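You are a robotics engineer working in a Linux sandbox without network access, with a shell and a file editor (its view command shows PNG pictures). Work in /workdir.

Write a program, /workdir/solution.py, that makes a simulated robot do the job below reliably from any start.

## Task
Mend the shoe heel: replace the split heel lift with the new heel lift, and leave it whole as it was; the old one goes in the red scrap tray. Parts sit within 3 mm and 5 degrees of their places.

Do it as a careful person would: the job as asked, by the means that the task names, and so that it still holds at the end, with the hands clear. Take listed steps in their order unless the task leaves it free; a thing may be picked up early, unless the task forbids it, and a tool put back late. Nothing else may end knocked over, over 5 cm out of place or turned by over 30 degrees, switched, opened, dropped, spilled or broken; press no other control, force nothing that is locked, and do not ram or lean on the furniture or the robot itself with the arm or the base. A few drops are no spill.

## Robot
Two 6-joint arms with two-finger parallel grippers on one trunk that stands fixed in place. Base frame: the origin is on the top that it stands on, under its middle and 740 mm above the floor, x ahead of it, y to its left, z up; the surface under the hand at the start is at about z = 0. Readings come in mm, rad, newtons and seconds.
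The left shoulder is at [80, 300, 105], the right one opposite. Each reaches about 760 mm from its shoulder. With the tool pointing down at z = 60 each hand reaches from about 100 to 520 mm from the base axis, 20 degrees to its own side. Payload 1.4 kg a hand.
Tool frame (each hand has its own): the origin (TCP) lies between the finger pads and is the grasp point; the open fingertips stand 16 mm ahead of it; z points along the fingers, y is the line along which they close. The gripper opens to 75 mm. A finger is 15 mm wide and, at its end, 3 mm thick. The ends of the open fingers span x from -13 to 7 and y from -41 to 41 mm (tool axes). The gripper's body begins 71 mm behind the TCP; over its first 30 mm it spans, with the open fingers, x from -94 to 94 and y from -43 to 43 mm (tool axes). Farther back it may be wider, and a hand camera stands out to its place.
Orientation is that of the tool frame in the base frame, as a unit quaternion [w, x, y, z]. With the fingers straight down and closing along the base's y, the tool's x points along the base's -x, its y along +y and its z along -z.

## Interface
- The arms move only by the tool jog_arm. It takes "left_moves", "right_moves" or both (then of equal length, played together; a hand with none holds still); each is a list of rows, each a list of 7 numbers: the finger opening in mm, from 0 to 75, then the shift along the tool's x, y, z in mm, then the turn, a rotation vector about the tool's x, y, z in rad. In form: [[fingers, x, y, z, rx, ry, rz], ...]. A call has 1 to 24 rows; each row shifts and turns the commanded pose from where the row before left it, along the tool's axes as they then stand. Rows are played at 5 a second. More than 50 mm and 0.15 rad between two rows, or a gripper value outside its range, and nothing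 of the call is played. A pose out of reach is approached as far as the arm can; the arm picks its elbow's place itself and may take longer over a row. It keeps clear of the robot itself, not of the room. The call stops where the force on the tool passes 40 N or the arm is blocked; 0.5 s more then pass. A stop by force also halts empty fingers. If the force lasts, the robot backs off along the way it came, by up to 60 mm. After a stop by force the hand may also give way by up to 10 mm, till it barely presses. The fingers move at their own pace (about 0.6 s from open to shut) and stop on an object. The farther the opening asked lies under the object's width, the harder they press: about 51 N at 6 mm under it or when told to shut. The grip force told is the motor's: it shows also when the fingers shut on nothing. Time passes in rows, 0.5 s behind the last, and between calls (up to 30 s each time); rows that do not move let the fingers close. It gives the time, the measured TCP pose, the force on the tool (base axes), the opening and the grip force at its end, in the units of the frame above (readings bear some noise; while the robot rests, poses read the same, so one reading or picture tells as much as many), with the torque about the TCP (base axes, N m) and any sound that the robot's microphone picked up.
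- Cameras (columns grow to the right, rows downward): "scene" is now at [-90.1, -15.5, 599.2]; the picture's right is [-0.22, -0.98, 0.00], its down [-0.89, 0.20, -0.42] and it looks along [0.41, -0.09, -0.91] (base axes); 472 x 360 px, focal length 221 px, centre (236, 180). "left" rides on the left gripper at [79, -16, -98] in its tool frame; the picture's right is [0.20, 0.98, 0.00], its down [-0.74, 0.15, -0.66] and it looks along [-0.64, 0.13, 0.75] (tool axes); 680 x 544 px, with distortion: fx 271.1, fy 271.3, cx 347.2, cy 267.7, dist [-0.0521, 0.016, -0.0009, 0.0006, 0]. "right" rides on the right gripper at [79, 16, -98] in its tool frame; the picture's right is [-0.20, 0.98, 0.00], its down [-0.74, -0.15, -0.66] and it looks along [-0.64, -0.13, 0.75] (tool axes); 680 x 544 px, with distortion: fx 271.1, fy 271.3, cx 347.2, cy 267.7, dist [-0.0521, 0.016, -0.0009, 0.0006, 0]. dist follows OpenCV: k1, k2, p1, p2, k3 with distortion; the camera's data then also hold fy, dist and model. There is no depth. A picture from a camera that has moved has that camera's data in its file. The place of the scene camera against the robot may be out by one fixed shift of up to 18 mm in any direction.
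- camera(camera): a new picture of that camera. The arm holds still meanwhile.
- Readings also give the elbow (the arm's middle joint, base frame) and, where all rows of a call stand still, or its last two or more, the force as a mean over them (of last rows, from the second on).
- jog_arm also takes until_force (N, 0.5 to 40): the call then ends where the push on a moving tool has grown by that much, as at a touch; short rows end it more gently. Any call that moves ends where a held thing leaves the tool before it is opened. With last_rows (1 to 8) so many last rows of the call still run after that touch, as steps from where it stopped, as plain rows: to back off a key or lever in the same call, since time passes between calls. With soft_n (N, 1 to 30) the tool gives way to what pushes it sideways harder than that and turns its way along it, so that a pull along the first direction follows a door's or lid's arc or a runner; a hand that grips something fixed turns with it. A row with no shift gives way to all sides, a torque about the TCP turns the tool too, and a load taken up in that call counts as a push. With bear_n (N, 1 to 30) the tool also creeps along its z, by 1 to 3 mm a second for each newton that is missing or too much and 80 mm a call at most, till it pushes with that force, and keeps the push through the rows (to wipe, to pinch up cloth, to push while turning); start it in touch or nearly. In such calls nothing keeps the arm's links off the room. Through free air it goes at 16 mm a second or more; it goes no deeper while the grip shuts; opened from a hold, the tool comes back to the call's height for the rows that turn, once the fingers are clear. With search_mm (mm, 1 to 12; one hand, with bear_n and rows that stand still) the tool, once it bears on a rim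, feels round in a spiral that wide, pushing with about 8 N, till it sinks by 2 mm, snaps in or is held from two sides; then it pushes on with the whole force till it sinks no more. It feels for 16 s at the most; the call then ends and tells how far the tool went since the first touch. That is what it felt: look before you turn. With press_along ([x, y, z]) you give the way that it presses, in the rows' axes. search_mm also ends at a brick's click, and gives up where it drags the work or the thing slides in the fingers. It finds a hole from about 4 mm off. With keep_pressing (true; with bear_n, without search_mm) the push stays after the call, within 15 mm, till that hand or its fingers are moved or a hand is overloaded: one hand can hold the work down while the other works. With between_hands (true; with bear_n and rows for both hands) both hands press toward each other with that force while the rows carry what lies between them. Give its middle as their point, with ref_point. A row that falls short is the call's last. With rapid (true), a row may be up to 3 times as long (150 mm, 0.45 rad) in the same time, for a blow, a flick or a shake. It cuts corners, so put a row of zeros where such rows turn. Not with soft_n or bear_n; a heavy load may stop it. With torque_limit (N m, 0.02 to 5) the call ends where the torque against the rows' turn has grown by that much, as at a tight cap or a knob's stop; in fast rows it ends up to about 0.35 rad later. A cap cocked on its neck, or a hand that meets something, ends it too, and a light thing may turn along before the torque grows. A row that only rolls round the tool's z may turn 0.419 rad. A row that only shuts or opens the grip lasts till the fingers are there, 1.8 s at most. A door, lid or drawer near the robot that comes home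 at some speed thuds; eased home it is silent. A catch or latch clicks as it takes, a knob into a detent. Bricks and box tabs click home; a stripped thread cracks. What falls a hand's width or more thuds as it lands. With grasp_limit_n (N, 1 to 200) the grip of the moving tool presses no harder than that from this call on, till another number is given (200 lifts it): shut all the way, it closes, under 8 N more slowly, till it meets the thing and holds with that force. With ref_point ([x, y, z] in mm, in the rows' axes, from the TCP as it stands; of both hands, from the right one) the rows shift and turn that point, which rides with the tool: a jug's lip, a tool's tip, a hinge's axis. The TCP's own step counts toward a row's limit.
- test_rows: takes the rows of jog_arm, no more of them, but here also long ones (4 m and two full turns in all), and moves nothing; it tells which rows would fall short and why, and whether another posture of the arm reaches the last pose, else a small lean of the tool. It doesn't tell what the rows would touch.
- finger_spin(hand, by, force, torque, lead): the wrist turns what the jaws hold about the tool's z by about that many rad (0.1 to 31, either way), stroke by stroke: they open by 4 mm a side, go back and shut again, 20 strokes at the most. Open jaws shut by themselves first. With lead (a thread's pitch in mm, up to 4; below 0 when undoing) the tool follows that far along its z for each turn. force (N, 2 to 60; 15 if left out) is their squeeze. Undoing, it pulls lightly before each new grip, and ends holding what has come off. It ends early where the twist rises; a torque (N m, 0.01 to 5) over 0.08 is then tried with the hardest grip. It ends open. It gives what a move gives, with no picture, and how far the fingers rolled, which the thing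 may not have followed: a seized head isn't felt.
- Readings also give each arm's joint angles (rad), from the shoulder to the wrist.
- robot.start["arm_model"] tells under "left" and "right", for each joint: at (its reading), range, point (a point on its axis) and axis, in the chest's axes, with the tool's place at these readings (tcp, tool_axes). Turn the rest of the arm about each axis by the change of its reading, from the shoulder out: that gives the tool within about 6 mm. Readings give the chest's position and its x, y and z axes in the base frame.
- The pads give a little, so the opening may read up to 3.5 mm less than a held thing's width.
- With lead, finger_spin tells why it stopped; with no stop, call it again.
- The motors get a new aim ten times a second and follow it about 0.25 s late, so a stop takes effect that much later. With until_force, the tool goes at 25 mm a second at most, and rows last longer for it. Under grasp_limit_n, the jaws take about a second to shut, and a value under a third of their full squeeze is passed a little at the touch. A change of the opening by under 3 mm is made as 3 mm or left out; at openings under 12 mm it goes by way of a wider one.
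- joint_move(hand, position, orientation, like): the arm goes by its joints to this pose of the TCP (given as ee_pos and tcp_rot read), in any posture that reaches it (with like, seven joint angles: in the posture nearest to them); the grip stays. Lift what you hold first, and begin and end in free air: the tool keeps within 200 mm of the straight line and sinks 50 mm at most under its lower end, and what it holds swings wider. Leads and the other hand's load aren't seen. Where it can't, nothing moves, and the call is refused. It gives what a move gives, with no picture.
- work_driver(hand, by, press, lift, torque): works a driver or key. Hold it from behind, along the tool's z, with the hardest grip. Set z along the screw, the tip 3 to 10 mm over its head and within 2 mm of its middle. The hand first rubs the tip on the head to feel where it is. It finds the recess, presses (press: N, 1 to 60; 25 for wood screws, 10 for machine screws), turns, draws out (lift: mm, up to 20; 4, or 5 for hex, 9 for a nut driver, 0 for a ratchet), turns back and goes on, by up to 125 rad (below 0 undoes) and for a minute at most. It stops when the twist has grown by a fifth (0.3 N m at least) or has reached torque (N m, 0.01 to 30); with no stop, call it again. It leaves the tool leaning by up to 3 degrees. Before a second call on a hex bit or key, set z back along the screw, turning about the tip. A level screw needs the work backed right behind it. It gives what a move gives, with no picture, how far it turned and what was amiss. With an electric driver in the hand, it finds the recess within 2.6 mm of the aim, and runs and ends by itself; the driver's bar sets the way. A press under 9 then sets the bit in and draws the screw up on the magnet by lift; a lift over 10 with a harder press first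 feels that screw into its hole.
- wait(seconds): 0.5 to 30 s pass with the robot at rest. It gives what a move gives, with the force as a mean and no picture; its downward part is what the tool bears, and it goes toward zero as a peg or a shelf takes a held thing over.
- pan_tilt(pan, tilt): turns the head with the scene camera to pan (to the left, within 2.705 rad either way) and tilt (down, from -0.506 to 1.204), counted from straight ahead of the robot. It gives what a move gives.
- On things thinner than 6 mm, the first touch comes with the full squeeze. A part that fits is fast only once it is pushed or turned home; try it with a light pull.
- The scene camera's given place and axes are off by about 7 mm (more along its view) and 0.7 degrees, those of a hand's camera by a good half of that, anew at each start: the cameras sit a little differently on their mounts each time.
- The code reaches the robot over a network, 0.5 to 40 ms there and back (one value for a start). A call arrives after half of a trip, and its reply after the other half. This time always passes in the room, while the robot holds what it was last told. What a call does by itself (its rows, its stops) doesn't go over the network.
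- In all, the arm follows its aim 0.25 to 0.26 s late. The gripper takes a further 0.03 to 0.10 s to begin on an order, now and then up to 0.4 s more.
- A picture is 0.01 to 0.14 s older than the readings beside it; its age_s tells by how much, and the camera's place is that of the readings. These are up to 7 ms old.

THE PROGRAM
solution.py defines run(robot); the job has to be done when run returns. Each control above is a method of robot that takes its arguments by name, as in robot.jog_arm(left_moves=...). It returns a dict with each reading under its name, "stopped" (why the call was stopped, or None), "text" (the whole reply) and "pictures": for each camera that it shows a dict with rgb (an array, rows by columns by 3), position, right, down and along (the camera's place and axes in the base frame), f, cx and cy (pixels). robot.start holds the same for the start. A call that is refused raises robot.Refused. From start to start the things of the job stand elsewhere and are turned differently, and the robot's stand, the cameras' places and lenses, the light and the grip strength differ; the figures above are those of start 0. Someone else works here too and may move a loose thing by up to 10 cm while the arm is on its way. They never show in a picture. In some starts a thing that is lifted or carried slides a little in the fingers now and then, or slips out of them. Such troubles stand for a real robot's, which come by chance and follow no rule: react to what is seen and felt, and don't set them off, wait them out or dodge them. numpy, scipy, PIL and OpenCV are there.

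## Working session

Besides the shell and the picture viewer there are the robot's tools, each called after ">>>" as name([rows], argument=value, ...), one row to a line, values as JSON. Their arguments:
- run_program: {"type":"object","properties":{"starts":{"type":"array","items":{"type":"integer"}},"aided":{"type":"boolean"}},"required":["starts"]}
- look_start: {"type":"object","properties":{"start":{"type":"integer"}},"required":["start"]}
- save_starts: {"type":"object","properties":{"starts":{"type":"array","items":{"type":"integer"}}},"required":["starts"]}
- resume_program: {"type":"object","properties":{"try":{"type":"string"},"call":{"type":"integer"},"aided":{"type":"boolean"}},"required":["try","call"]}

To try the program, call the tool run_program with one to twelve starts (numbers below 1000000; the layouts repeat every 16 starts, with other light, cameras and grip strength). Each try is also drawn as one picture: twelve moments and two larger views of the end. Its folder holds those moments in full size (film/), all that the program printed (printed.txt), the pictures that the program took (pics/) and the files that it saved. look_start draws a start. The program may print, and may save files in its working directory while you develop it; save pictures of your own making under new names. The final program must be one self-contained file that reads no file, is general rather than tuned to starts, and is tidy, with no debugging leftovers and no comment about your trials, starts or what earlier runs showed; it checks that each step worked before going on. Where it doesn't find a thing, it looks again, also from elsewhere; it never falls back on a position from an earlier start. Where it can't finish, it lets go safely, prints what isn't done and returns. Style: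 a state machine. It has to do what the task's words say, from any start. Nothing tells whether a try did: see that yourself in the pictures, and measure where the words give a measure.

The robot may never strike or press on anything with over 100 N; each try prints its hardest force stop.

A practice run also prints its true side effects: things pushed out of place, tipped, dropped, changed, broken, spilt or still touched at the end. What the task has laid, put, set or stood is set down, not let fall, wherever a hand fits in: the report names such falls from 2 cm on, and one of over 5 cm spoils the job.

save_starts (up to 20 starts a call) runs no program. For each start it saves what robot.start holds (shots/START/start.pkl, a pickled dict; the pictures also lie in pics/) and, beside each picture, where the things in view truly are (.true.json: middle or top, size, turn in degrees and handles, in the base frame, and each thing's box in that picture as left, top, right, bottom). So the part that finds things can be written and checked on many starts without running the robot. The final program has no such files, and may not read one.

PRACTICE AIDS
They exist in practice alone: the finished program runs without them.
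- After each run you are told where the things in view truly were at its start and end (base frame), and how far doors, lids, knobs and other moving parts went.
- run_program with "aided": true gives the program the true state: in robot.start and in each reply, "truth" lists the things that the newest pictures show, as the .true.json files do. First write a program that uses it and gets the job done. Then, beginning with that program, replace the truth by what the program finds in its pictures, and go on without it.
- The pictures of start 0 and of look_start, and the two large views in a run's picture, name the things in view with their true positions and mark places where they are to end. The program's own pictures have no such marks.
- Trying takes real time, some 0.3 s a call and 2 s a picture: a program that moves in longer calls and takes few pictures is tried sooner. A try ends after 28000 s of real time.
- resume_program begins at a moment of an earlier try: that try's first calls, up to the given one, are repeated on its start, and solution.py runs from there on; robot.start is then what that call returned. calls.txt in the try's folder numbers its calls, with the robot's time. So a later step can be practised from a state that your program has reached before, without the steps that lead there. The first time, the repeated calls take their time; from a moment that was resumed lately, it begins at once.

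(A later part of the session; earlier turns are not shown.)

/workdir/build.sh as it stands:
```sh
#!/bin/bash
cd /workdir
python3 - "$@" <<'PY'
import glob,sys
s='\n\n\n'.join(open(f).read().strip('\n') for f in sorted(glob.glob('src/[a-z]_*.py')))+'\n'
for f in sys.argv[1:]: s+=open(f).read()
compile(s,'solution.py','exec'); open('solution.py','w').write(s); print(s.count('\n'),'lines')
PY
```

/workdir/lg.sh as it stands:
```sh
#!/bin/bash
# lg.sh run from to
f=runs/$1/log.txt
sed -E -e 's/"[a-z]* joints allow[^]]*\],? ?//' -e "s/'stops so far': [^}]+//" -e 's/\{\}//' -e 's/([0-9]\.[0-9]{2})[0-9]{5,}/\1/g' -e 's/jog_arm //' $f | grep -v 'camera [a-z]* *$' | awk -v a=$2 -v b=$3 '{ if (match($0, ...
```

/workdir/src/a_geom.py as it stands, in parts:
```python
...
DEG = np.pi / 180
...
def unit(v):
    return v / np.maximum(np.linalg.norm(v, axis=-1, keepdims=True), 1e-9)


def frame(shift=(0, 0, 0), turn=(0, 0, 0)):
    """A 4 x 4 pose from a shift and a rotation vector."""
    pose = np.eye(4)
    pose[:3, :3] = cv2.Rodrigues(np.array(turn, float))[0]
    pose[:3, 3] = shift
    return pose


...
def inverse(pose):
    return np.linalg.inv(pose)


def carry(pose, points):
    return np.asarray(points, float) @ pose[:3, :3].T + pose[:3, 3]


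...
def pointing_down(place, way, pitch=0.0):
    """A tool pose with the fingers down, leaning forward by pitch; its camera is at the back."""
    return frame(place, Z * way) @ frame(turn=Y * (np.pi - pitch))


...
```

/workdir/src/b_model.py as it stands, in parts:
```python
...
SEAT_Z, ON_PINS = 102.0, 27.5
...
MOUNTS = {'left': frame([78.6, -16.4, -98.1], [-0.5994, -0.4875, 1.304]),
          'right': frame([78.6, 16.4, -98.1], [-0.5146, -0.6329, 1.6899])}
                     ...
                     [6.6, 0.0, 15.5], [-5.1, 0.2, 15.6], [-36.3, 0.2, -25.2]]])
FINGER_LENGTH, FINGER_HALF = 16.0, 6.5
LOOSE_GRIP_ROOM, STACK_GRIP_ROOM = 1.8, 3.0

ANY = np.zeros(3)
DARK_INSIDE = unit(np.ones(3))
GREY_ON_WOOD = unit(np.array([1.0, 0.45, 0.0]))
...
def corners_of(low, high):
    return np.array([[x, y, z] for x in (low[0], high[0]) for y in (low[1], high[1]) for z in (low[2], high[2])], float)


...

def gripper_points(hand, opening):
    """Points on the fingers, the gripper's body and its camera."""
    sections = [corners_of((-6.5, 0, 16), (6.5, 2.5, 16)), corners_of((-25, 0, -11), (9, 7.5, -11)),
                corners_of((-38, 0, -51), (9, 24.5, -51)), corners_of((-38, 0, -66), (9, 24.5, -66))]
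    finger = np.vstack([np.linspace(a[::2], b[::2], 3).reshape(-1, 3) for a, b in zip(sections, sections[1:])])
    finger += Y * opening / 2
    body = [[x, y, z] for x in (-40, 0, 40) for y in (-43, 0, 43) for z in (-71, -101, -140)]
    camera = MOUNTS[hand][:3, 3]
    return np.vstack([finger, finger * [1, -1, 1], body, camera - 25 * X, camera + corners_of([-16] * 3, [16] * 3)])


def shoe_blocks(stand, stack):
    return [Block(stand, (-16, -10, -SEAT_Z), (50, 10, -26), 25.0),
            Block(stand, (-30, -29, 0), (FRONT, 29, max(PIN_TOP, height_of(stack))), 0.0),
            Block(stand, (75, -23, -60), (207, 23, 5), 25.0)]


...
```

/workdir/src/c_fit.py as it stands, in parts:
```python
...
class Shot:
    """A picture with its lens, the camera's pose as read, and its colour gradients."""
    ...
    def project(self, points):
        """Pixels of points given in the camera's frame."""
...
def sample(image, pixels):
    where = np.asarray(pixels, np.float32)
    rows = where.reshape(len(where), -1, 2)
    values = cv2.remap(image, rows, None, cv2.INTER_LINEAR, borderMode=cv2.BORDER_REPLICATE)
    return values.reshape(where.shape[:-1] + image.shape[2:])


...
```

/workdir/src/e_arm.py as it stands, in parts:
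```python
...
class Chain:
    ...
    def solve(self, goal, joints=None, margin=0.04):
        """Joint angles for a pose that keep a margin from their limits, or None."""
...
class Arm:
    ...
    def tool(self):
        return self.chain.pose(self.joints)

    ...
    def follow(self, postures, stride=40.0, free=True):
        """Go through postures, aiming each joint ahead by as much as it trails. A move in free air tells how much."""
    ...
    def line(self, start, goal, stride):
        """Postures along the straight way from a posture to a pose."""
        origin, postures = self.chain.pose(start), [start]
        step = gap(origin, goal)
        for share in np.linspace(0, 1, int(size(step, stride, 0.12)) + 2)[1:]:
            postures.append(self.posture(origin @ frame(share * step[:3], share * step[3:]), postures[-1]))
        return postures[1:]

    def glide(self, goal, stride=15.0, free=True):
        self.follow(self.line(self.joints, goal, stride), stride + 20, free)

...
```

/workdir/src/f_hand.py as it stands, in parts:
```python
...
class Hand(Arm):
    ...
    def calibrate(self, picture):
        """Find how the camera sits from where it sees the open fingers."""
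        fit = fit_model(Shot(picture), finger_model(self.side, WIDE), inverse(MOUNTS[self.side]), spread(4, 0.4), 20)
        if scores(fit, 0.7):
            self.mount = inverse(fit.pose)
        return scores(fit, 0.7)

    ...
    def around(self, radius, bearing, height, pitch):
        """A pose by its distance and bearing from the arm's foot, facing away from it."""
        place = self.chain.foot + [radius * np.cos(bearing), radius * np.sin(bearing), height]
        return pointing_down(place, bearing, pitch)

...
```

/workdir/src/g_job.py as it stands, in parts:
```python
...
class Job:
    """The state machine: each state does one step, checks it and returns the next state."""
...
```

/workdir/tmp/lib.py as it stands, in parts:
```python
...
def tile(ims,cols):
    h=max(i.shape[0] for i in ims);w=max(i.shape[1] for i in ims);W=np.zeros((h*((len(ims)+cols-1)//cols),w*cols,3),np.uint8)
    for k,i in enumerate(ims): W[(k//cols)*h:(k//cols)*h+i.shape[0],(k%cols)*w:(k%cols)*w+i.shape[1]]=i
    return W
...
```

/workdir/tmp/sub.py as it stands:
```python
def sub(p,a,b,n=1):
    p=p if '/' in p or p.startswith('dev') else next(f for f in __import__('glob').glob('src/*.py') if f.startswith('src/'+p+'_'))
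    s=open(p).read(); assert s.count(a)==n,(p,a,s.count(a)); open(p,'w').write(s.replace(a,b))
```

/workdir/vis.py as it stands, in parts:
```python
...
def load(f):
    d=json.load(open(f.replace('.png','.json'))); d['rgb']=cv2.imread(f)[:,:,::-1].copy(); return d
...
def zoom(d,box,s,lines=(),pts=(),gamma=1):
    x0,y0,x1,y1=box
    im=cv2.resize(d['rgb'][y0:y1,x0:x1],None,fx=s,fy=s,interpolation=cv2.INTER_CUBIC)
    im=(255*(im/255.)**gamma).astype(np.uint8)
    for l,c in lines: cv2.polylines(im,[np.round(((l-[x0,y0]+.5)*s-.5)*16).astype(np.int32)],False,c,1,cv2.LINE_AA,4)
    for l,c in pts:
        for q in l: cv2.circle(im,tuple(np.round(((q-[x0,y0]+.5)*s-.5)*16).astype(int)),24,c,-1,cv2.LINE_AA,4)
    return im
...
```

View /workdir/tmp/o.png

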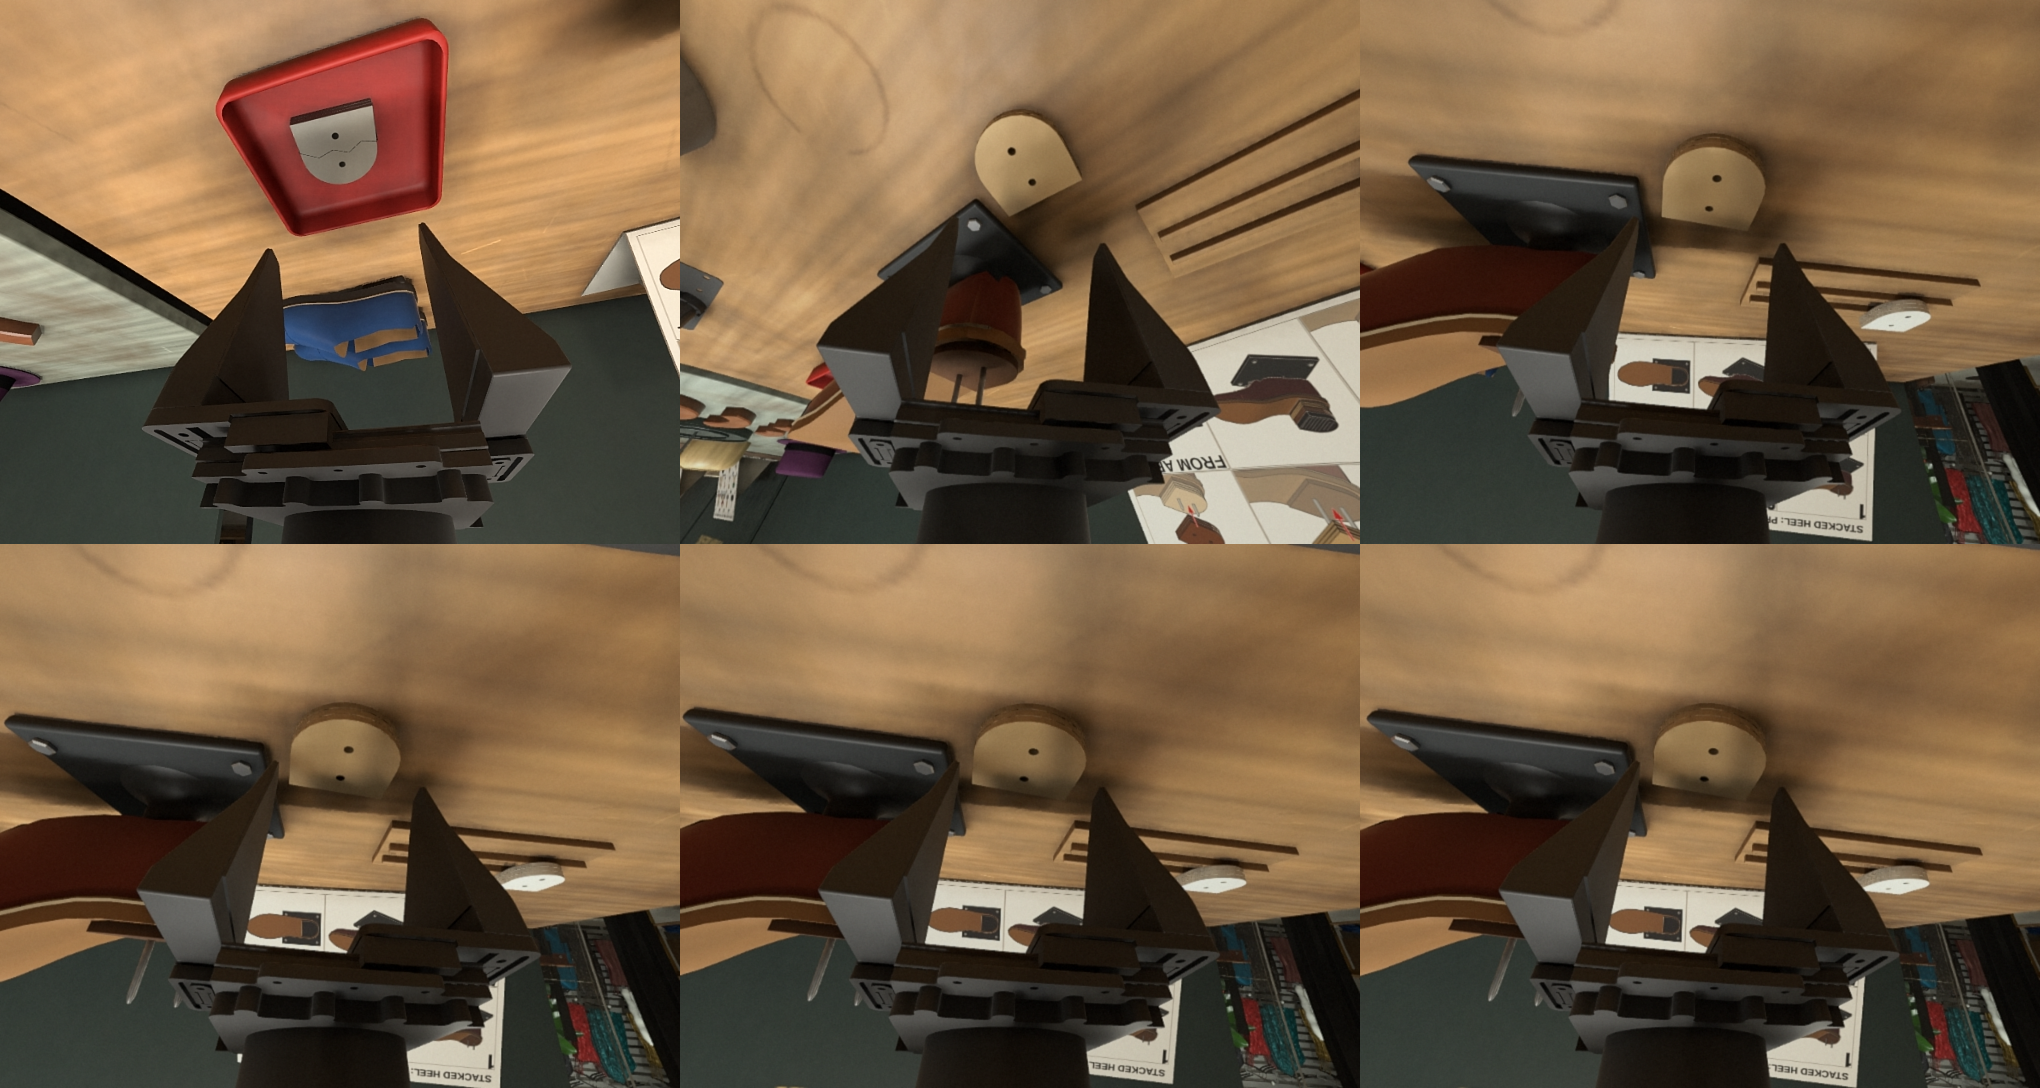

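```bash
cd /workdir && ./lg.sh 020_start3 94 200 | grep -E '^ +#' | cut -c1-130 | head -40; cat > tmp/t.py <<'E'
exec(open('tmp/lib.py').read())
import re
for l in open('runs/020_start3/log.txt'):
    m=re.match(r'\s+#(\d+) \S+ jog_arm left \d+ (\[.*?\]) F (\[.*?\]) T (\[.*?\])',l)
    if m and int(m[1])>90:
        p,F,T=(np.array(eval(m[i])) for i in (2,3,4))
        if np.linalg.norm(F)>20:
            r=np.cross(F,T)/(F@F)*1000; d=unit(F)
            print(m[1],p,F,T,[ (p+r+d*(z-p[2]-r[2])/d[2]).round() for z in (70,100,130)])
E
python3 - < tmp/t.py
```

```text
   #94 145.6 left 5 [183.8, 154.1, 38.2] F [-1.91, 3.09, 3.74] T [-0.62, -0.47, -0.1] g 74.7 0.1 
   #96 147.5 left 6 [184.3, 153.1, 33.6] F [-11.05, 12.05, 21.45] T [-2.31, -1.71, 0.07] g 73.9 0.1 
   #98 149.2 left 5 [184.3, 153.2, 33.3] F [-14.86, 15.83, 27.91] T [-2.98, -2.24, 0.02] g 73.8 0.1 
   #100 150.9 left 5 [184.1, 153.2, 33.2] F [-15.21, 16.79, 29.4] T [-3.19, -2.45, -0.02] g 73.6 0.0 
   #102 152.5 left 5 [185.3, 153.4, 36.3] F [-17.44, 18.34, 30.92] T [-0.38, -0.1, 0.1] g 74.9 0.1 {'stopped': 'stopped in row 5 (
   #103 153.2 joint_move left 0 [185.5, 153.7, 36.3] F [-1.2, 0.8, 4.1] T [-0.27, -0.2, 0.01] g 74.9 0.0 
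   #104 154.3 left 3 [185.5, 153.6, 36.3] F [-1.73, 1.44, 3.86] T [-0.29, -0.28, -0.02] g 74.9 0.0 
   #105 156.3 left 7 [185.2, 154.5, 82.1] F [-0.19, -0.3, -1.56] T [-0.05, -0.04, 0.01] g 75.0 0.0 
   #106 158.7 left 9 [200.1, 161.1, 77.0] F [-1.78, 0.98, -1.06] T [-0.04, -0.09, 0.04] g 75.0 0.0 
   #108 163.2 left 17 [182.9, 152.8, 50.3] F [0.16, 0.07, 0.93] T [0.05, 0.07, -0.03] g 75.0 0.1 
   #110 164.8 left 4 [182.6, 153.5, 38.2] F [-4.62, 5.86, 12.16] T [-1.14, -0.95, -0.13] g 74.6 0.0 
   #112 166.7 left 6 [183.5, 152.1, 32.9] F [-15.13, 15.03, 27.67] T [-2.9, -2.34, -0.11] g 73.8 0.1 
   #114 168.3 left 5 [184.0, 152.4, 36.2] F [-17.06, 16.93, 30.38] T [-0.5, -0.19, 0.1] g 74.7 0.1 {'stopped': 'stopped in row 5 (
   #115 169.1 joint_move left 0 [184.1, 152.6, 36.3] F [-0.4, 1.1, 3.5] T [-0.32, -0.18, 0.03] g 74.9 0.1 
   #116 170.2 left 3 [184.1, 152.6, 36.3] F [-1.26, 1.31, 3.08] T [-0.31, -0.26, -0.01] g 74.9 0.0 
   #117 172.2 left 7 [184.4, 153.0, 82.5] F [0.45, -0.12, -1.75] T [-0.02, -0.01, -0.05] g 75.0 0.1 
   #118 174.5 left 9 [201.5, 162.5, 78.5] F [-1.56, 0.81, -1.04] T [0.02, -0.05, 0.0] g 75.0 0.0 
   #120 178.2 left 13 [185.0, 160.4, 51.4] F [-0.35, 0.02, 1.13] T [0.07, 0.02, 0.01] g 75.0 0.0 
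   #122 179.8 left 4 [182.3, 160.5, 39.5] F [-1.97, 7.58, 11.87] T [-1.32, -0.79, 0.31] g 74.7 0.1 
   #124 181.7 left 6 [183.4, 159.2, 33.8] F [-11.27, 15.61, 27.49] T [-2.88, -2.11, 0.35] g 73.9 0.0 
   #126 183.3 left 5 [184.0, 159.0, 36.6] F [-13.31, 17.39, 31.32] T [-0.27, -0.41, -0.07] g 74.9 0.0 {'stopped': 'stopped in row 
   #127 184.1 joint_move left 0 [184.2, 159.3, 36.8] F [-1.3, 0.5, 3.1] T [-0.17, -0.15, 0.03] g 74.9 0.1 
   #128 185.2 left 3 [184.2, 159.2, 36.8] F [-0.67, 0.91, 3.04] T [-0.25, -0.12, 0.11] g 74.9 0.1 
   #129 187.2 left 7 [184.9, 159.8, 83.8] F [0.34, -0.15, -1.38] T [-0.02, -0.04, 0.03] g 75.0 0.0 
   #130 191.0 left 16 [196.8, 158.8, 71.7] F [-0.53, -0.18, 0.9] T [-0.01, 0.02, 0.0] g 75.0 0.0 
   #132 196.3 left 21 [183.7, 153.3, 52.7] F [-0.44, 0.49, 1.11] T [0.05, 0.06, 0.01] g 75.0 0.1 
   #134 197.8 left 4 [182.8, 156.0, 37.2] F [-3.62, 4.6, 8.72] T [-0.91, -0.78, -0.17] g 74.6 0.0 
   #136 199.7 left 6 [183.3, 154.3, 32.0] F [-12.77, 13.4, 23.78] T [-2.6, -1.97, 0.07] g 73.8 0.0 
   #138 201.4 left 5 [183.2, 154.5, 31.8] F [-15.62, 17.36, 29.87] T [-3.41, -2.54, 0.03] g 73.4 0.0 
   #140 203.1 left 5 [184.1, 154.9, 34.9] F [-17.09, 18.22, 31.52] T [-0.47, -0.14, 0.1] g 74.7 0.1 {'stopped': 'stopped in row 5 
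   #141 203.8 joint_move left 0 [184.3, 155.2, 35.0] F [-1.4, 1.4, 3.3] T [-0.35, -0.25, 0.0] g 74.9 0.2 
   #142 205.3 left 3 [184.4, 155.2, 35.2] F [-1.06, 1.19, 1.53] T [-0.22, -0.15, -0.04] g 74.9 0.0 
   #143 207.3 left 7 [184.2, 155.7, 81.5] F [0.13, -0.21, -1.55] T [-0.05, -0.01, 0.02] g 75.0 0.0 
   #144 209.7 left 9 [199.5, 161.3, 77.9] F [-1.59, 0.85, -1.3] T [-0.03, -0.02, 0.03] g 75.0 0.1 
   #146 215.8 left 24 [182.9, 156.3, 91.0] F [-0.2, -0.3, 0.5] T [0.02, 0.01, 0.04] g 75.0 0.0 
   #147 217.3 left 5 [181.9, 158.2, 45.9] F [-0.32, 0.56, 1.34] T [0.06, 0.05, 0.02] g 75.0 0.0 
   #149 218.4 left 4 [182.2, 157.2, 43.7] F [0.1, 1.6, 2.2] T [0.03, 0.03, 0.02] g 75.0 0.0 
   #150 219.2 joint_move left 0 [181.5, 156.7, 42.8] F [0.1, -1.1, 0.0] T [0.02, 0.01, 0.01] g 75.0 0.0 
   #151 220.3 left 3 [181.5, 156.7, 42.7] F [0.36, -1.83, 0.01] T [-0.01, -0.01, 0.03] g 75.0 0.0 
   #152 222.2 left 7 [182.2, 157.3, 90.0] F [0.69, -0.35, -1.66] T [-0.03, -0.02, -0.01] g 75.0 0.0 
96 [184.3 153.1  33.6] [-11.05  12.05  21.45] [-2.31 -1.71  0.07] [array([250.,  70.,  70.]), array([235.,  87., 100.]), array([219., 104., 130.])]
98 [184.3 153.2  33.3] [-14.86  15.83  27.91] [-2.98 -2.24  0.02] [array([249.,  71.,  70.]), array([233.,  88., 100.]), array([217., 105., 130.])]
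100 [184.1 153.2  33.2] [-15.21  16.79  29.4 ] [-3.19 -2.45 -0.02] [array([251.,  68.,  70.]), array([236.,  85., 100.]), array([220., 103., 130.])]
102 [185.3 153.4  36.3] [-17.44  18.34  30.92] [-0.38 -0.1   0.1 ] [array([172., 164.,  70.]), array([156., 182., 100.]), array([139., 199., 130.])]
112 [183.5 152.1  32.9] [-15.13  15.03  27.67] [-2.9  -2.34 -0.11] [array([250.,  70.,  70.]), array([234.,  86., 100.]), array([217., 103., 130.])]
114 [184.  152.4  36.2] [-17.06  16.93  30.38] [-0.5  -0.19  0.1 ] [array([174., 158.,  70.]), array([158., 175., 100.]), array([141., 191., 130.])]
124 [183.4 159.2  33.8] [-11.27  15.61  27.49] [-2.88 -2.11  0.35] [array([250.,  78.,  70.]), array([238.,  95., 100.]), array([225., 112., 130.])]
126 [184.  159.   36.6] [-13.31  17.39  31.32] [-0.27 -0.41 -0.07] [array([181., 167.,  70.]), array([168., 184., 100.]), array([155., 201., 130.])]
136 [183.3 154.3  32. ] [-12.77  13.4   23.78] [-2.6  -1.97  0.07] [array([251.,  71.,  70.]), array([235.,  88., 100.]), array([219., 105., 130.])]
138 [183.2 154.5  31.8] [-15.62  17.36  29.87] [-3.41 -2.54  0.03] [array([252.,  66.,  70.]), array([237.,  84., 100.]), array([221., 101., 130.])]
140 [184.1 154.9  34.9] [-17.09  18.22  31.52] [-0.47 -0.14  0.1 ] [array([173., 163.,  70.]), array([156., 181., 100.]), array([140., 198., 130.])]
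```

View /workdir/runs/020_start3/film/08_152s.png

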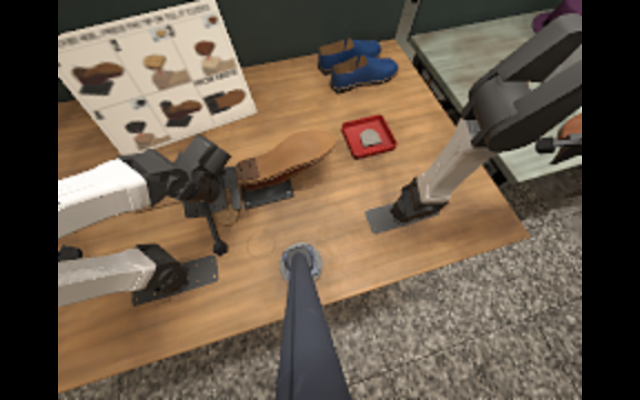

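```bash
cd /workdir && cat tmp/exp1.py | head -30; cat > tmp/exp2.py <<'E'

def FIRST(job):
    L, R = job.left, job.right
    for h in job.hands: h.calibrate(job.robot.start['pictures'][h.side])
    out = []
    for h in job.hands: h.glide(h.around(280, 0, 200, 15*DEG), 30)
    # left hand hangs over the free table near the robot; right hand looks at it sideways
    target = np.array([300., 140, 260])
    L.follow([L.chain.solve(pointing_down((300, 170, 200), -30*DEG, 20*DEG))])
    best = None
    for pitch in (50, 60, 70, 40):
        for pos in ((300, -90, 330), (300, -90, 300), (300, -100, 260), (330, -60, 300)):
            for way in (70, 80, 90, 60):
                j = R.chain.solve(pointing_down(pos, way*DEG, pitch*DEG))
                if j is not None and best is None: best = j; print(pitch, pos, way)
    R.follow([best])
    for way in (-30, 15, 60, -75, -120):
        j = L.chain.solve(pointing_down((300, 170, 190), way*DEG, 0*DEG))
        if j is None: print('no', way); continue
        L.follow([j])
        p = job.robot.camera(camera='right')['pictures']['right']
        out.append((way, L.tool, R.tool@R.mount, p))
    _pk.dump(out, open('views.pkl', 'wb'))
E
./build.sh dev_hook.py tmp/exp2.py
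```

```text
def FIRST(job):
    hand, stack = job.left, job.world.stack
    hand.offset, hand.stand = hand.at_heel
    hand.travel(hand.over(hand.stand @ inverse(hand.in_hand), 195))
    off = [0, 0]
    def goal(doubt=0.4):
        hand.see_stand(hand.look(), stack, doubt)
        return hand.stand @ frame([*off, PIN_TOP + 3]) @ inverse(hand.in_hand)
    def where():
        goal(0.6); return gap(hand.stand, hand.tool @ hand.in_hand)[:3]
    goal(0.8)
    def search(n, mm):
        down = hand.tool[:3, :3].T @ -Z
        r = job.robot.jog_arm(left_moves=[[0, 0, 0, 0, 0, 0, 0]] * 2, bear_n=n, search_mm=mm, press_along=down.tolist())
        hand.reply = r; hand.aim = None
        return {k: v for k, v in r.items() if not _re.match(r'(left|right|chest|head|time|text|pictures|truth|age|stops)', k) and v}
    for name, o in [('slow', (0, 0)), ('slow', (0, 0)), ('slow', (0, 0)), ('search', (-1, -1)), ('search', (2.5, 0)), ('search', (0, 3)), ('search', (-3, 0))]:
        off[:] = o
        job.home_in(hand, goal, [0.9, 0.9, 1.5]); a = where(); t = job.robot.t
        if name == 'slow':
            hand.follow(hand.line(hand.joints, raised(hand.tool, -11), 0.7), 20, False); b = where()
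            print(name, a, b, round(job.robot.t - t, 1))
        else:
            hand.push_down(9, 4); b = where(); t = job.robot.t
            out = search(10, 4); c = where()
            print(name, a, b, c, round(job.robot.t - t, 1), out)
        hand.relax(); hand.glide(hand.stand @ frame(Z * 46) @ inverse(hand.in_hand) if where()[2] > 28 else raised(hand.tool, 46 - where()[2]), 8, False)
1476 lines
```

>>> run_program(starts=[3], aided=true)

```text
start 3: the program ran to its end; ended at 11 s after 6 calls; force stops 0; side effects: none; picture: runs/021_start3/film.png
truly, at the start (base frame, mm): new heel lift middle [187.0, 155.0, 6.0], turned -6.0 degrees; sound heel lift middle [250.0, 71.0, 120.0], turned -90.0 degrees; rubber heel tip middle [250.0, 70.0, 132.0], turned -90.0 degrees; split heel lift middle [250.0, 71.0, 108.0], turned -90.0 degrees; red scrap tray top [320.0, -300.0, 4.0], turned -90.0 degrees; red scrap tray middle [320.0, -300.0, 15.0], turned -90.0 degrees; narrow heel lift middle [312.0, 350.0, 22.0], turned 0.0 degrees; lift board middle [310.0, 300.0, 8.0], turned -90.0 degrees; leaflet middle [588.0, 236.0, 133.0], turned -81.0 degrees; mended loafer middle [578.0, -387.0, 44.0], turned -82.0 degrees; mended loafer middle [682.0, -373.0, 44.0], turned -82.0 degrees
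truly, at the end (base frame, mm): new heel lift middle [187.0, 155.0, 6.0], turned -6.0 degrees; sound heel lift middle [250.0, 71.0, 120.0], turned -90.0 degrees; rubber heel tip middle [250.0, 70.0, 132.0], turned -90.0 degrees; split heel lift middle [250.0, 71.0, 108.0], turned -90.0 degrees; red scrap tray top [320.0, -300.0, 4.0], turned -90.0 degrees; lift board middle [310.0, 300.0, 8.0], turned -90.0 degrees; narrow heel lift middle [312.0, 350.0, 22.0], turned 0.0 degrees; leaflet middle [588.0, 236.0, 133.0], turned -81.0 degrees; red scrap tray middle [320.0, -300.0, 15.0], turned -90.0 degrees
50 (300, -90, 330) 70
no -30
no 15
no 60
no -75
no -120
```

```bash
cd /workdir && sed -i 's/pointing_down((300, 170, 190), way\*DEG, 0\*DEG))/pointing_down((300, 170, 150), way*DEG, 0*DEG))/; s/for pos in ((300, -90, 330), /for pos in ((300, -70, 270), (300, -90, 290), (300, -90, 330), /' tmp/exp2.py && ./build.sh dev_hook.py tmp/exp2.py
```

```text
1476 lines
```

>>> run_program(starts=[12], aided=true)

```text
start 12: the program ran to its end; ended at 25 s after 16 calls; force stops 0; side effects: none; picture: runs/022_start12/film.png
truly, at the start (base frame, mm): new heel lift middle [248.0, 52.0, 6.0], turned 112.0 degrees; sound heel lift middle [200.0, -29.0, 120.0], turned -90.0 degrees; rubber heel tip middle [200.0, -30.0, 132.0], turned -90.0 degrees; split heel lift middle [200.0, -29.0, 108.0], turned -90.0 degrees; red scrap tray top [270.0, -400.0, 4.0], turned -90.0 degrees; leaflet middle [526.0, 205.0, 133.0], turned -95.0 degrees; narrow heel lift middle [262.0, 250.0, 22.0], turned 0.0 degrees; lift board middle [260.0, 200.0, 8.0], turned -90.0 degrees; red scrap tray middle [270.0, -400.0, 15.0], turned -90.0 degrees; mended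 loafer middle [528.0, -487.0, 44.0], turned -82.0 degrees; mended loafer middle [632.0, -473.0, 44.0], turned -82.0 degrees
truly, at the end (base frame, mm): new heel lift middle [248.0, 52.0, 6.0], turned 112.0 degrees; sound heel lift middle [200.0, -29.0, 120.0], turned -90.0 degrees; rubber heel tip middle [200.0, -30.0, 132.0], turned -90.0 degrees; split heel lift middle [200.0, -29.0, 108.0], turned -90.0 degrees; red scrap tray top [270.0, -400.0, 4.0], turned -90.0 degrees; lift board middle [260.0, 200.0, 8.0], turned -90.0 degrees; narrow heel lift middle [262.0, 250.0, 22.0], turned 0.0 degrees; leaflet middle [526.0, 205.0, 133.0], turned -95.0 degrees; red scrap tray middle [270.0, -400.0, 15.0], turned -90.0 degrees
50 (300, -70, 270) 70
```

```bash
cd /workdir && cat > tmp/t.py <<'E'
exec(open('tmp/lib.py').read())
v=pickle.load(open('runs/022_start12/views.pkl','rb'))
ims=[]
for way,tool,cam,p in v:
    s=Shot(p,cam)
    px=s.project(carry(inverse(cam)@tool,gripper_points('left',75)))
    box=s.project(carry(inverse(cam)@tool,corners_of((-94,-43,-101),(94,43,-71))))
    c=s.project(carry(inverse(cam)@tool,[[0,0,-70]]))[0].astype(int)
    im=vis.zoom({'rgb':p['rgb']},(140,30,560,380),1.6,pts=[(px,(0,255,0)),(box,(255,0,255))],gamma=.6)
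    ims.append(im)
cv2.imwrite('tmp/o.png',tile(ims,3))
E
python3 - < tmp/t.py
```

```text
(no output)
```

View /workdir/tmp/o.png

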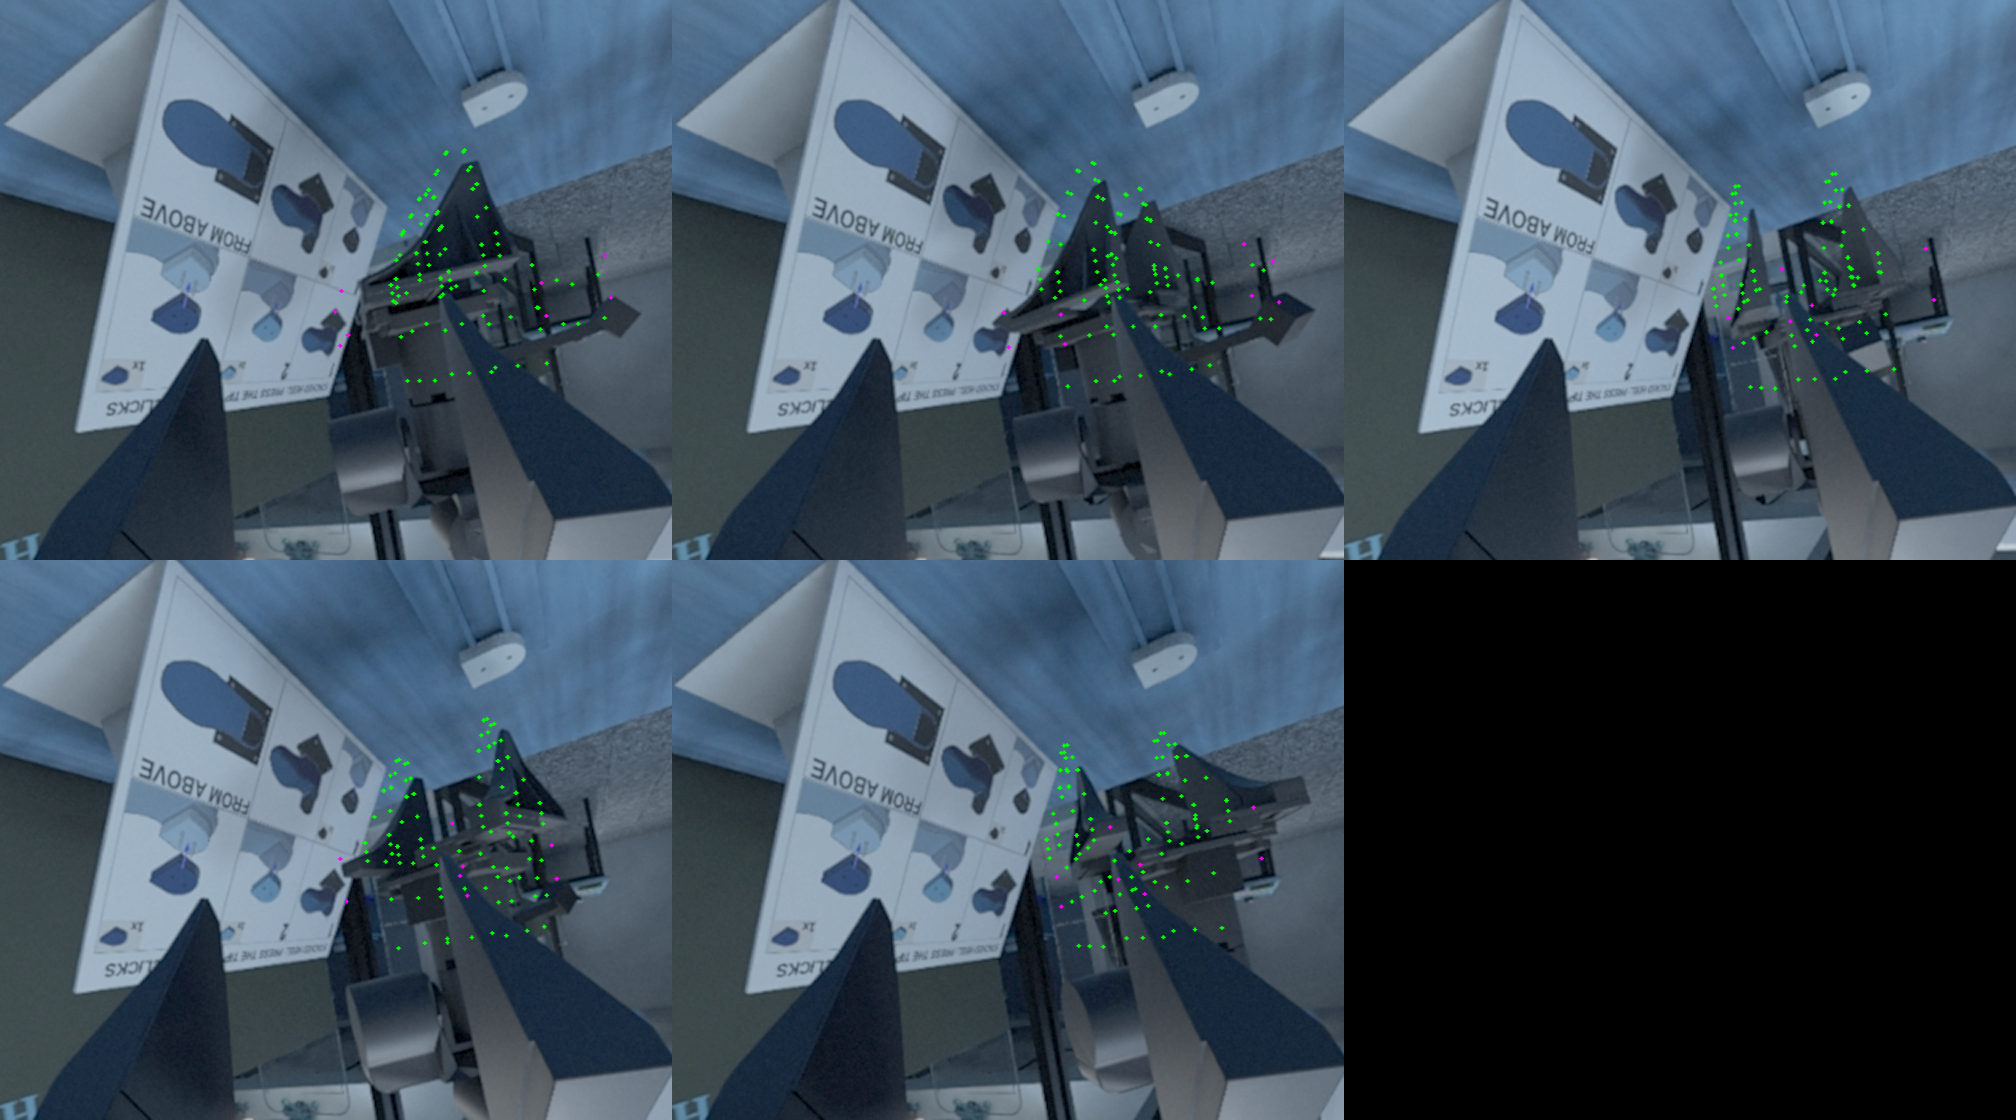

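```bash
cd /workdir && cat > tmp/t.py <<'E'
exec(open('tmp/lib.py').read())
v=pickle.load(open('runs/022_start12/views.pkl','rb'))
ims=[]
# rectify onto the plane y=const of the near finger
for k,yy in ((0,-50),(1,-50),(4,-50),(4,50)):
    way,tool,cam,p=v[k]
    s=Shot(p,cam)
    T=inverse(cam)@tool
    # shift to align the finger tips
    tips=s.project(carry(T,[[0,-38,16],[0,38,16]])); print(tips)
    T=frame([8.5,6,0])@T
    xs=np.arange(-130,130,.3); zs=np.arange(-190,40,.3)
    P=np.stack(np.meshgrid(xs,[yy],zs,indexing='ij'),-1)[:,0].transpose(1,0,2)
    im=sample(np.float32(p['rgb']),s.project(carry(T,P))); im=(255*(im/255)**.55).astype(np.uint8)[...,::-1].copy()
    for x in range(-120,130,20):
        u=int((x+130)/.3); cv2.line(im,(u,0),(u,im.shape[0]),(0,200,0) if x else (0,0,255),1); cv2.putText(im,str(x),(u+2,12),0,.45,(0,255,255))
    for z in range(-180,40,20):
        u=int((z+190)/.3); cv2.line(im,(0,u),(im.shape[1],u),(0,200,0) if z else (0,0,255),1); cv2.putText(im,str(z),(2,u-2),0,.45,(0,255,255))
    ims.append(im)
cv2.imwrite('tmp/o.png',tile(ims,2))
E
python3 - < tmp/t.py
```

```text
[[423.66 124.83]
 [406.25 153.15]]
[[398.39 134.11]
 [427.36 149.31]]
[[443.46 140.21]
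 [385.2  147.59]]
[[443.46 140.21]
 [385.2  147.59]]
```

View /workdir/tmp/o.png

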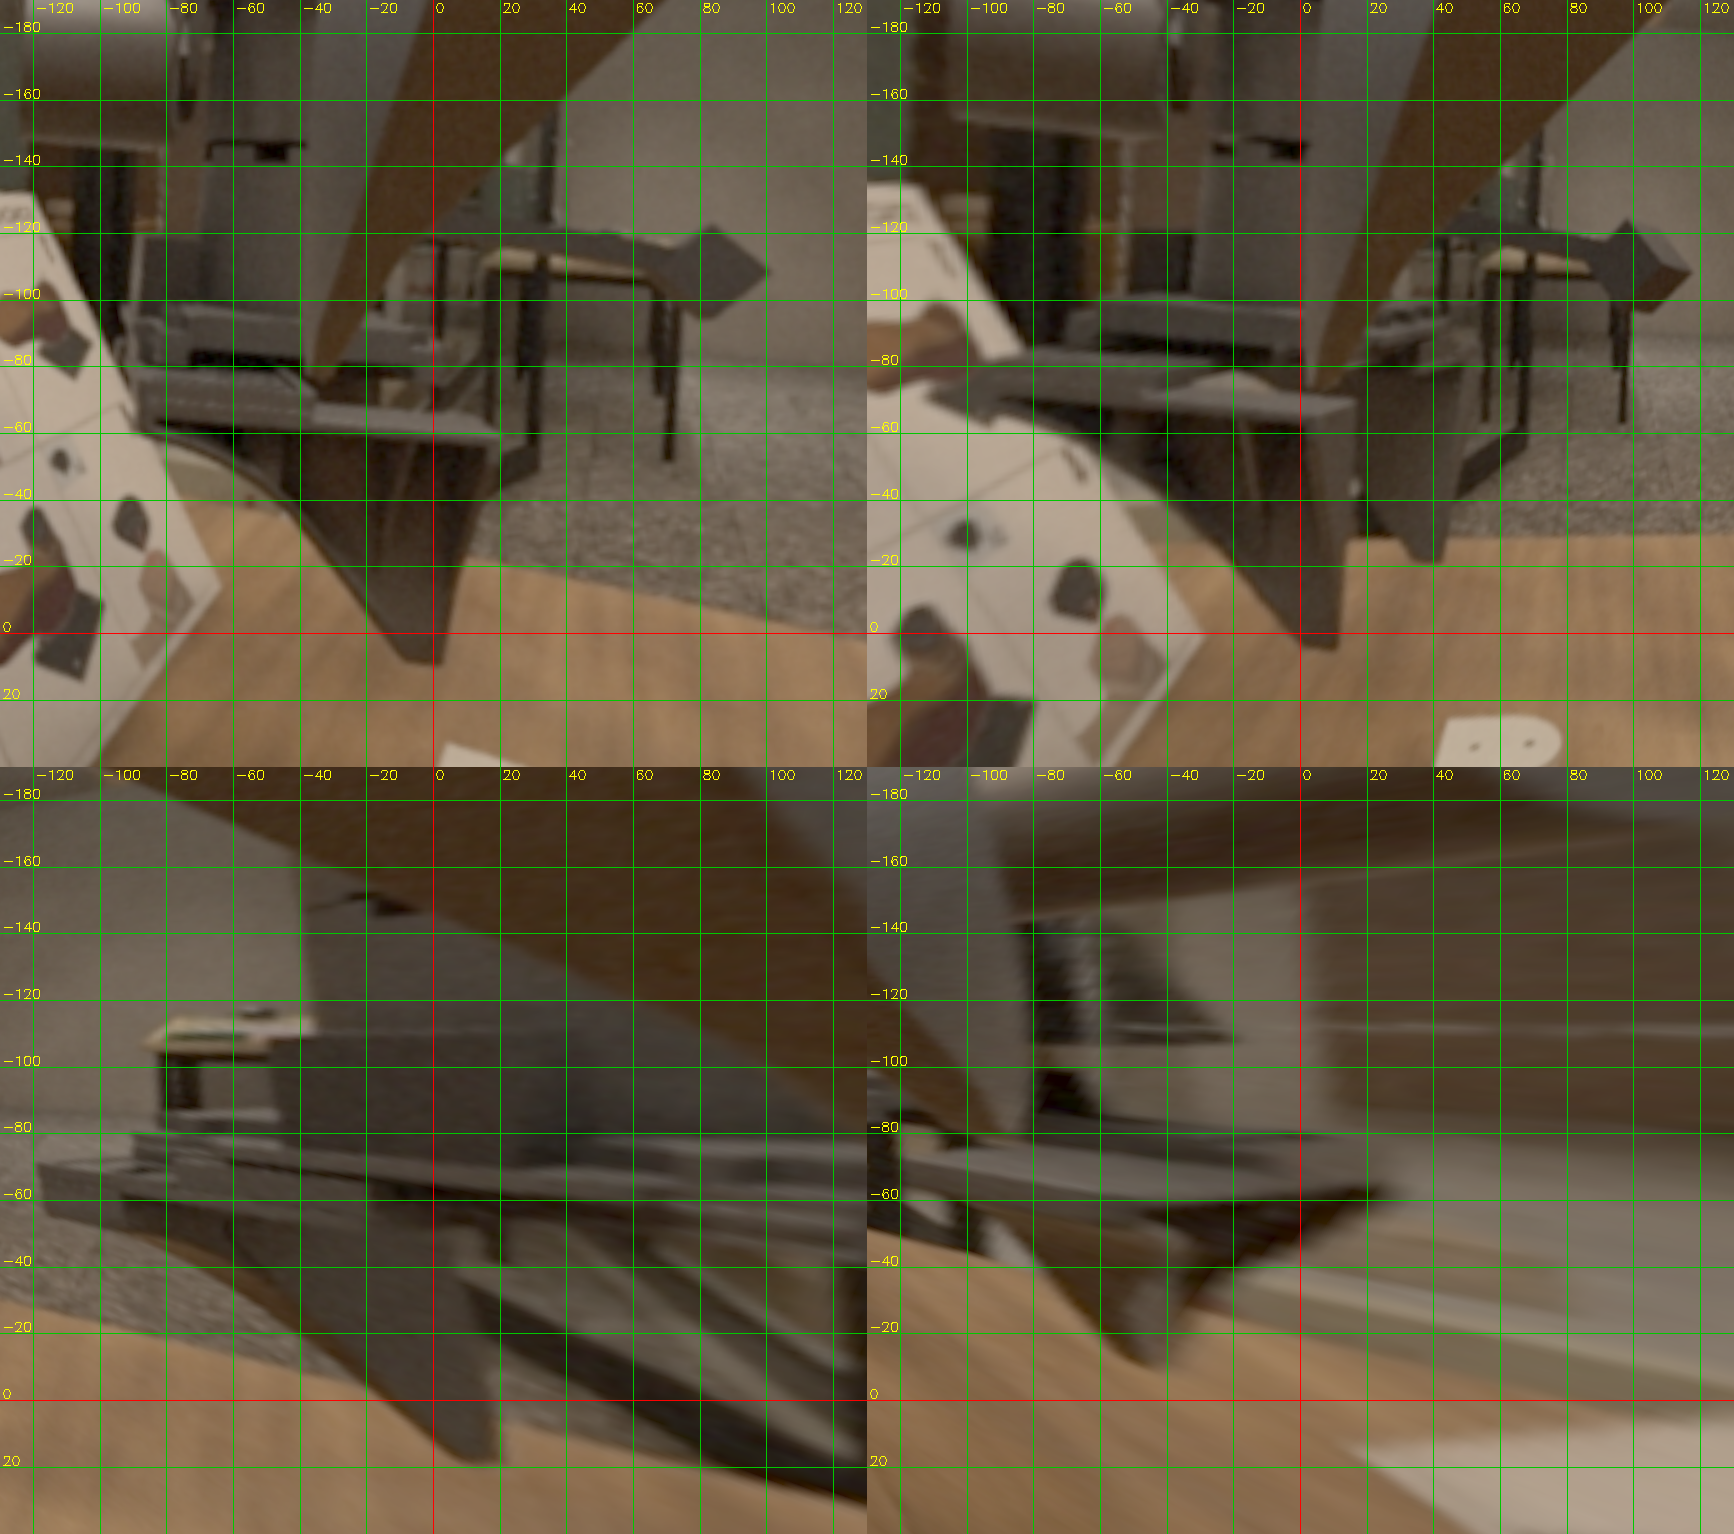

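```bash
cd /workdir && cat > tmp/t.py <<'E'
exec(open('tmp/sub.py').read())
s=open('src/b_model.py').read()
a=s.index('def gripper_points'); b=s.index('def shoe_blocks')
s=s[:a]+'''def gripper_points(hand, opening):
    """Points on the fingers, the gripper's body and its camera."""
    sections = [[[x, y + opening / 2, z] for x in np.linspace(front, back, 5) for y in (0, thickness)]
                for z, front, back, thickness in FINGER_SECTIONS]
    finger = np.vstack([sections[0], *sections, *((np.array(a) + b) / 2 for a, b in zip(sections, sections[1:]))])
    body = [[x, y, z] for x in np.linspace(-94, 8, 5) for y in (-43, -15, 15, 43) for z in (-71, -101, -140)]
    camera = MOUNTS[hand][:3, 3] + corners_of((-16, -16, -26), (16, 16, 6))
    return np.vstack([finger, finger * [1, -1, 1], body, camera, camera[::2] - 35 * X])


'''+s[b:]
s=s.replace("finger = np.vstack([sections[0], *sections,","finger = np.vstack([*sections,")
s=s.replace("FINGER_LENGTH, FINGER_HALF = 16.0, 6.5\n","""FINGER_LENGTH, FINGER_HALF = 16.0, 6.5
# Cuts through a finger, which flares into a long fin: z, least x, greatest x, thickness.
FINGER_SECTIONS = [(16, -7, 7, 2.5), (-11, -26, 9, 7.5), (-32, -42, 9, 17), (-45, -62, 10, 22),
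                   (-54, -88, 12, 25), (-71, -88, 12, 25)]
""")
open('src/b_model.py','w').write(s)
E
python3 - < tmp/t.py; ls shots/0 shots/0/pics; cat > tmp/fake.py <<'E'
exec(open('tmp/lib.py').read())
HEELS={**{k:(250,71) for k in (0,2,3,4,10,11,13,15)},**{k:(250,171) for k in (1,8,14)},5:(150,21),6:(200,21),7:(200,71),9:(250,21),12:(200,-29)}
class FakeRobot:
    def __init__(s,n): s.start=pickle.load(open(f'shots/{n}/start.pkl','rb'))
def true_things(n):
    out={}
    for f in glob.glob(f'shots/{n}/pics/*.true.json'):
        d=json.load(open(f))
        for t in (d if isinstance(d,list) else d.get('things',d.get('truth'))): out[t['name']]=t
    return out
def fakejob(n):
    j=Job(FakeRobot(n)); h=HEELS[n]
    j.left.stand=j.right.stand=frame([h[0],h[1]-1.9,SEAT_Z],-Z*90*DEG); j.world.tray=frame([h[0]+70,h[1]-371,0]); j.world.stack=[]
    return j
E
cat > tmp/t.py <<'E'
exec(open('tmp/fake.py').read())
print(true_things(0)['new heel lift'])
for n in range(16):
    j=fakejob(n); t=true_things(n).get('new heel lift')
    if t is None: print(n,None); continue
    print(n,t['centre'],t['yaw'] if 'yaw' in t else t)
E
python3 - < tmp/t.py
```

```text
shots/0:
pics
start.pkl

shots/0/pics:
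000_left.json
000_left.png
000_left.true.json
000_right.json
000_right.png
000_right.true.json
000_scene.json
000_scene.png
000_scene.true.json
{'name': 'new heel lift', 'centre': [407.0, 247.0, 6.0], 'size': [58.0, 58.0, 12.0], 'yaw': 49.0, 'tilt': 0, 'foot_top_z': [0.0, 12.0], 'box': [249, 126, 340, 217]}
0 [407.0, 247.0, 6.0] 49.0
1 [216.0, 308.0, 6.0] 168.0
2 [195.0, 198.0, 6.0] 155.0
3 [187.0, 155.0, 6.0] -6.0
4 [184.0, 164.0, 6.0] -144.0
5 [246.0, 182.0, 16.0] 16.0
6 [371.0, 175.0, 10.0] 174.0
7 [261.0, 258.0, 6.0] -68.0
8 [171.0, 220.0, 12.0] 117.0
9 [215.0, 220.0, 6.0] -91.0
10 [403.0, 280.0, 6.0] -179.0
11 [343.0, 168.0, 11.0] -6.0
12 [248.0, 52.0, 6.0] 112.0
13 [326.0, 24.0, 12.0] 56.0
14 [339.0, 242.0, 6.0] 54.0
15 [286.0, 200.0, 6.0] -168.0
```

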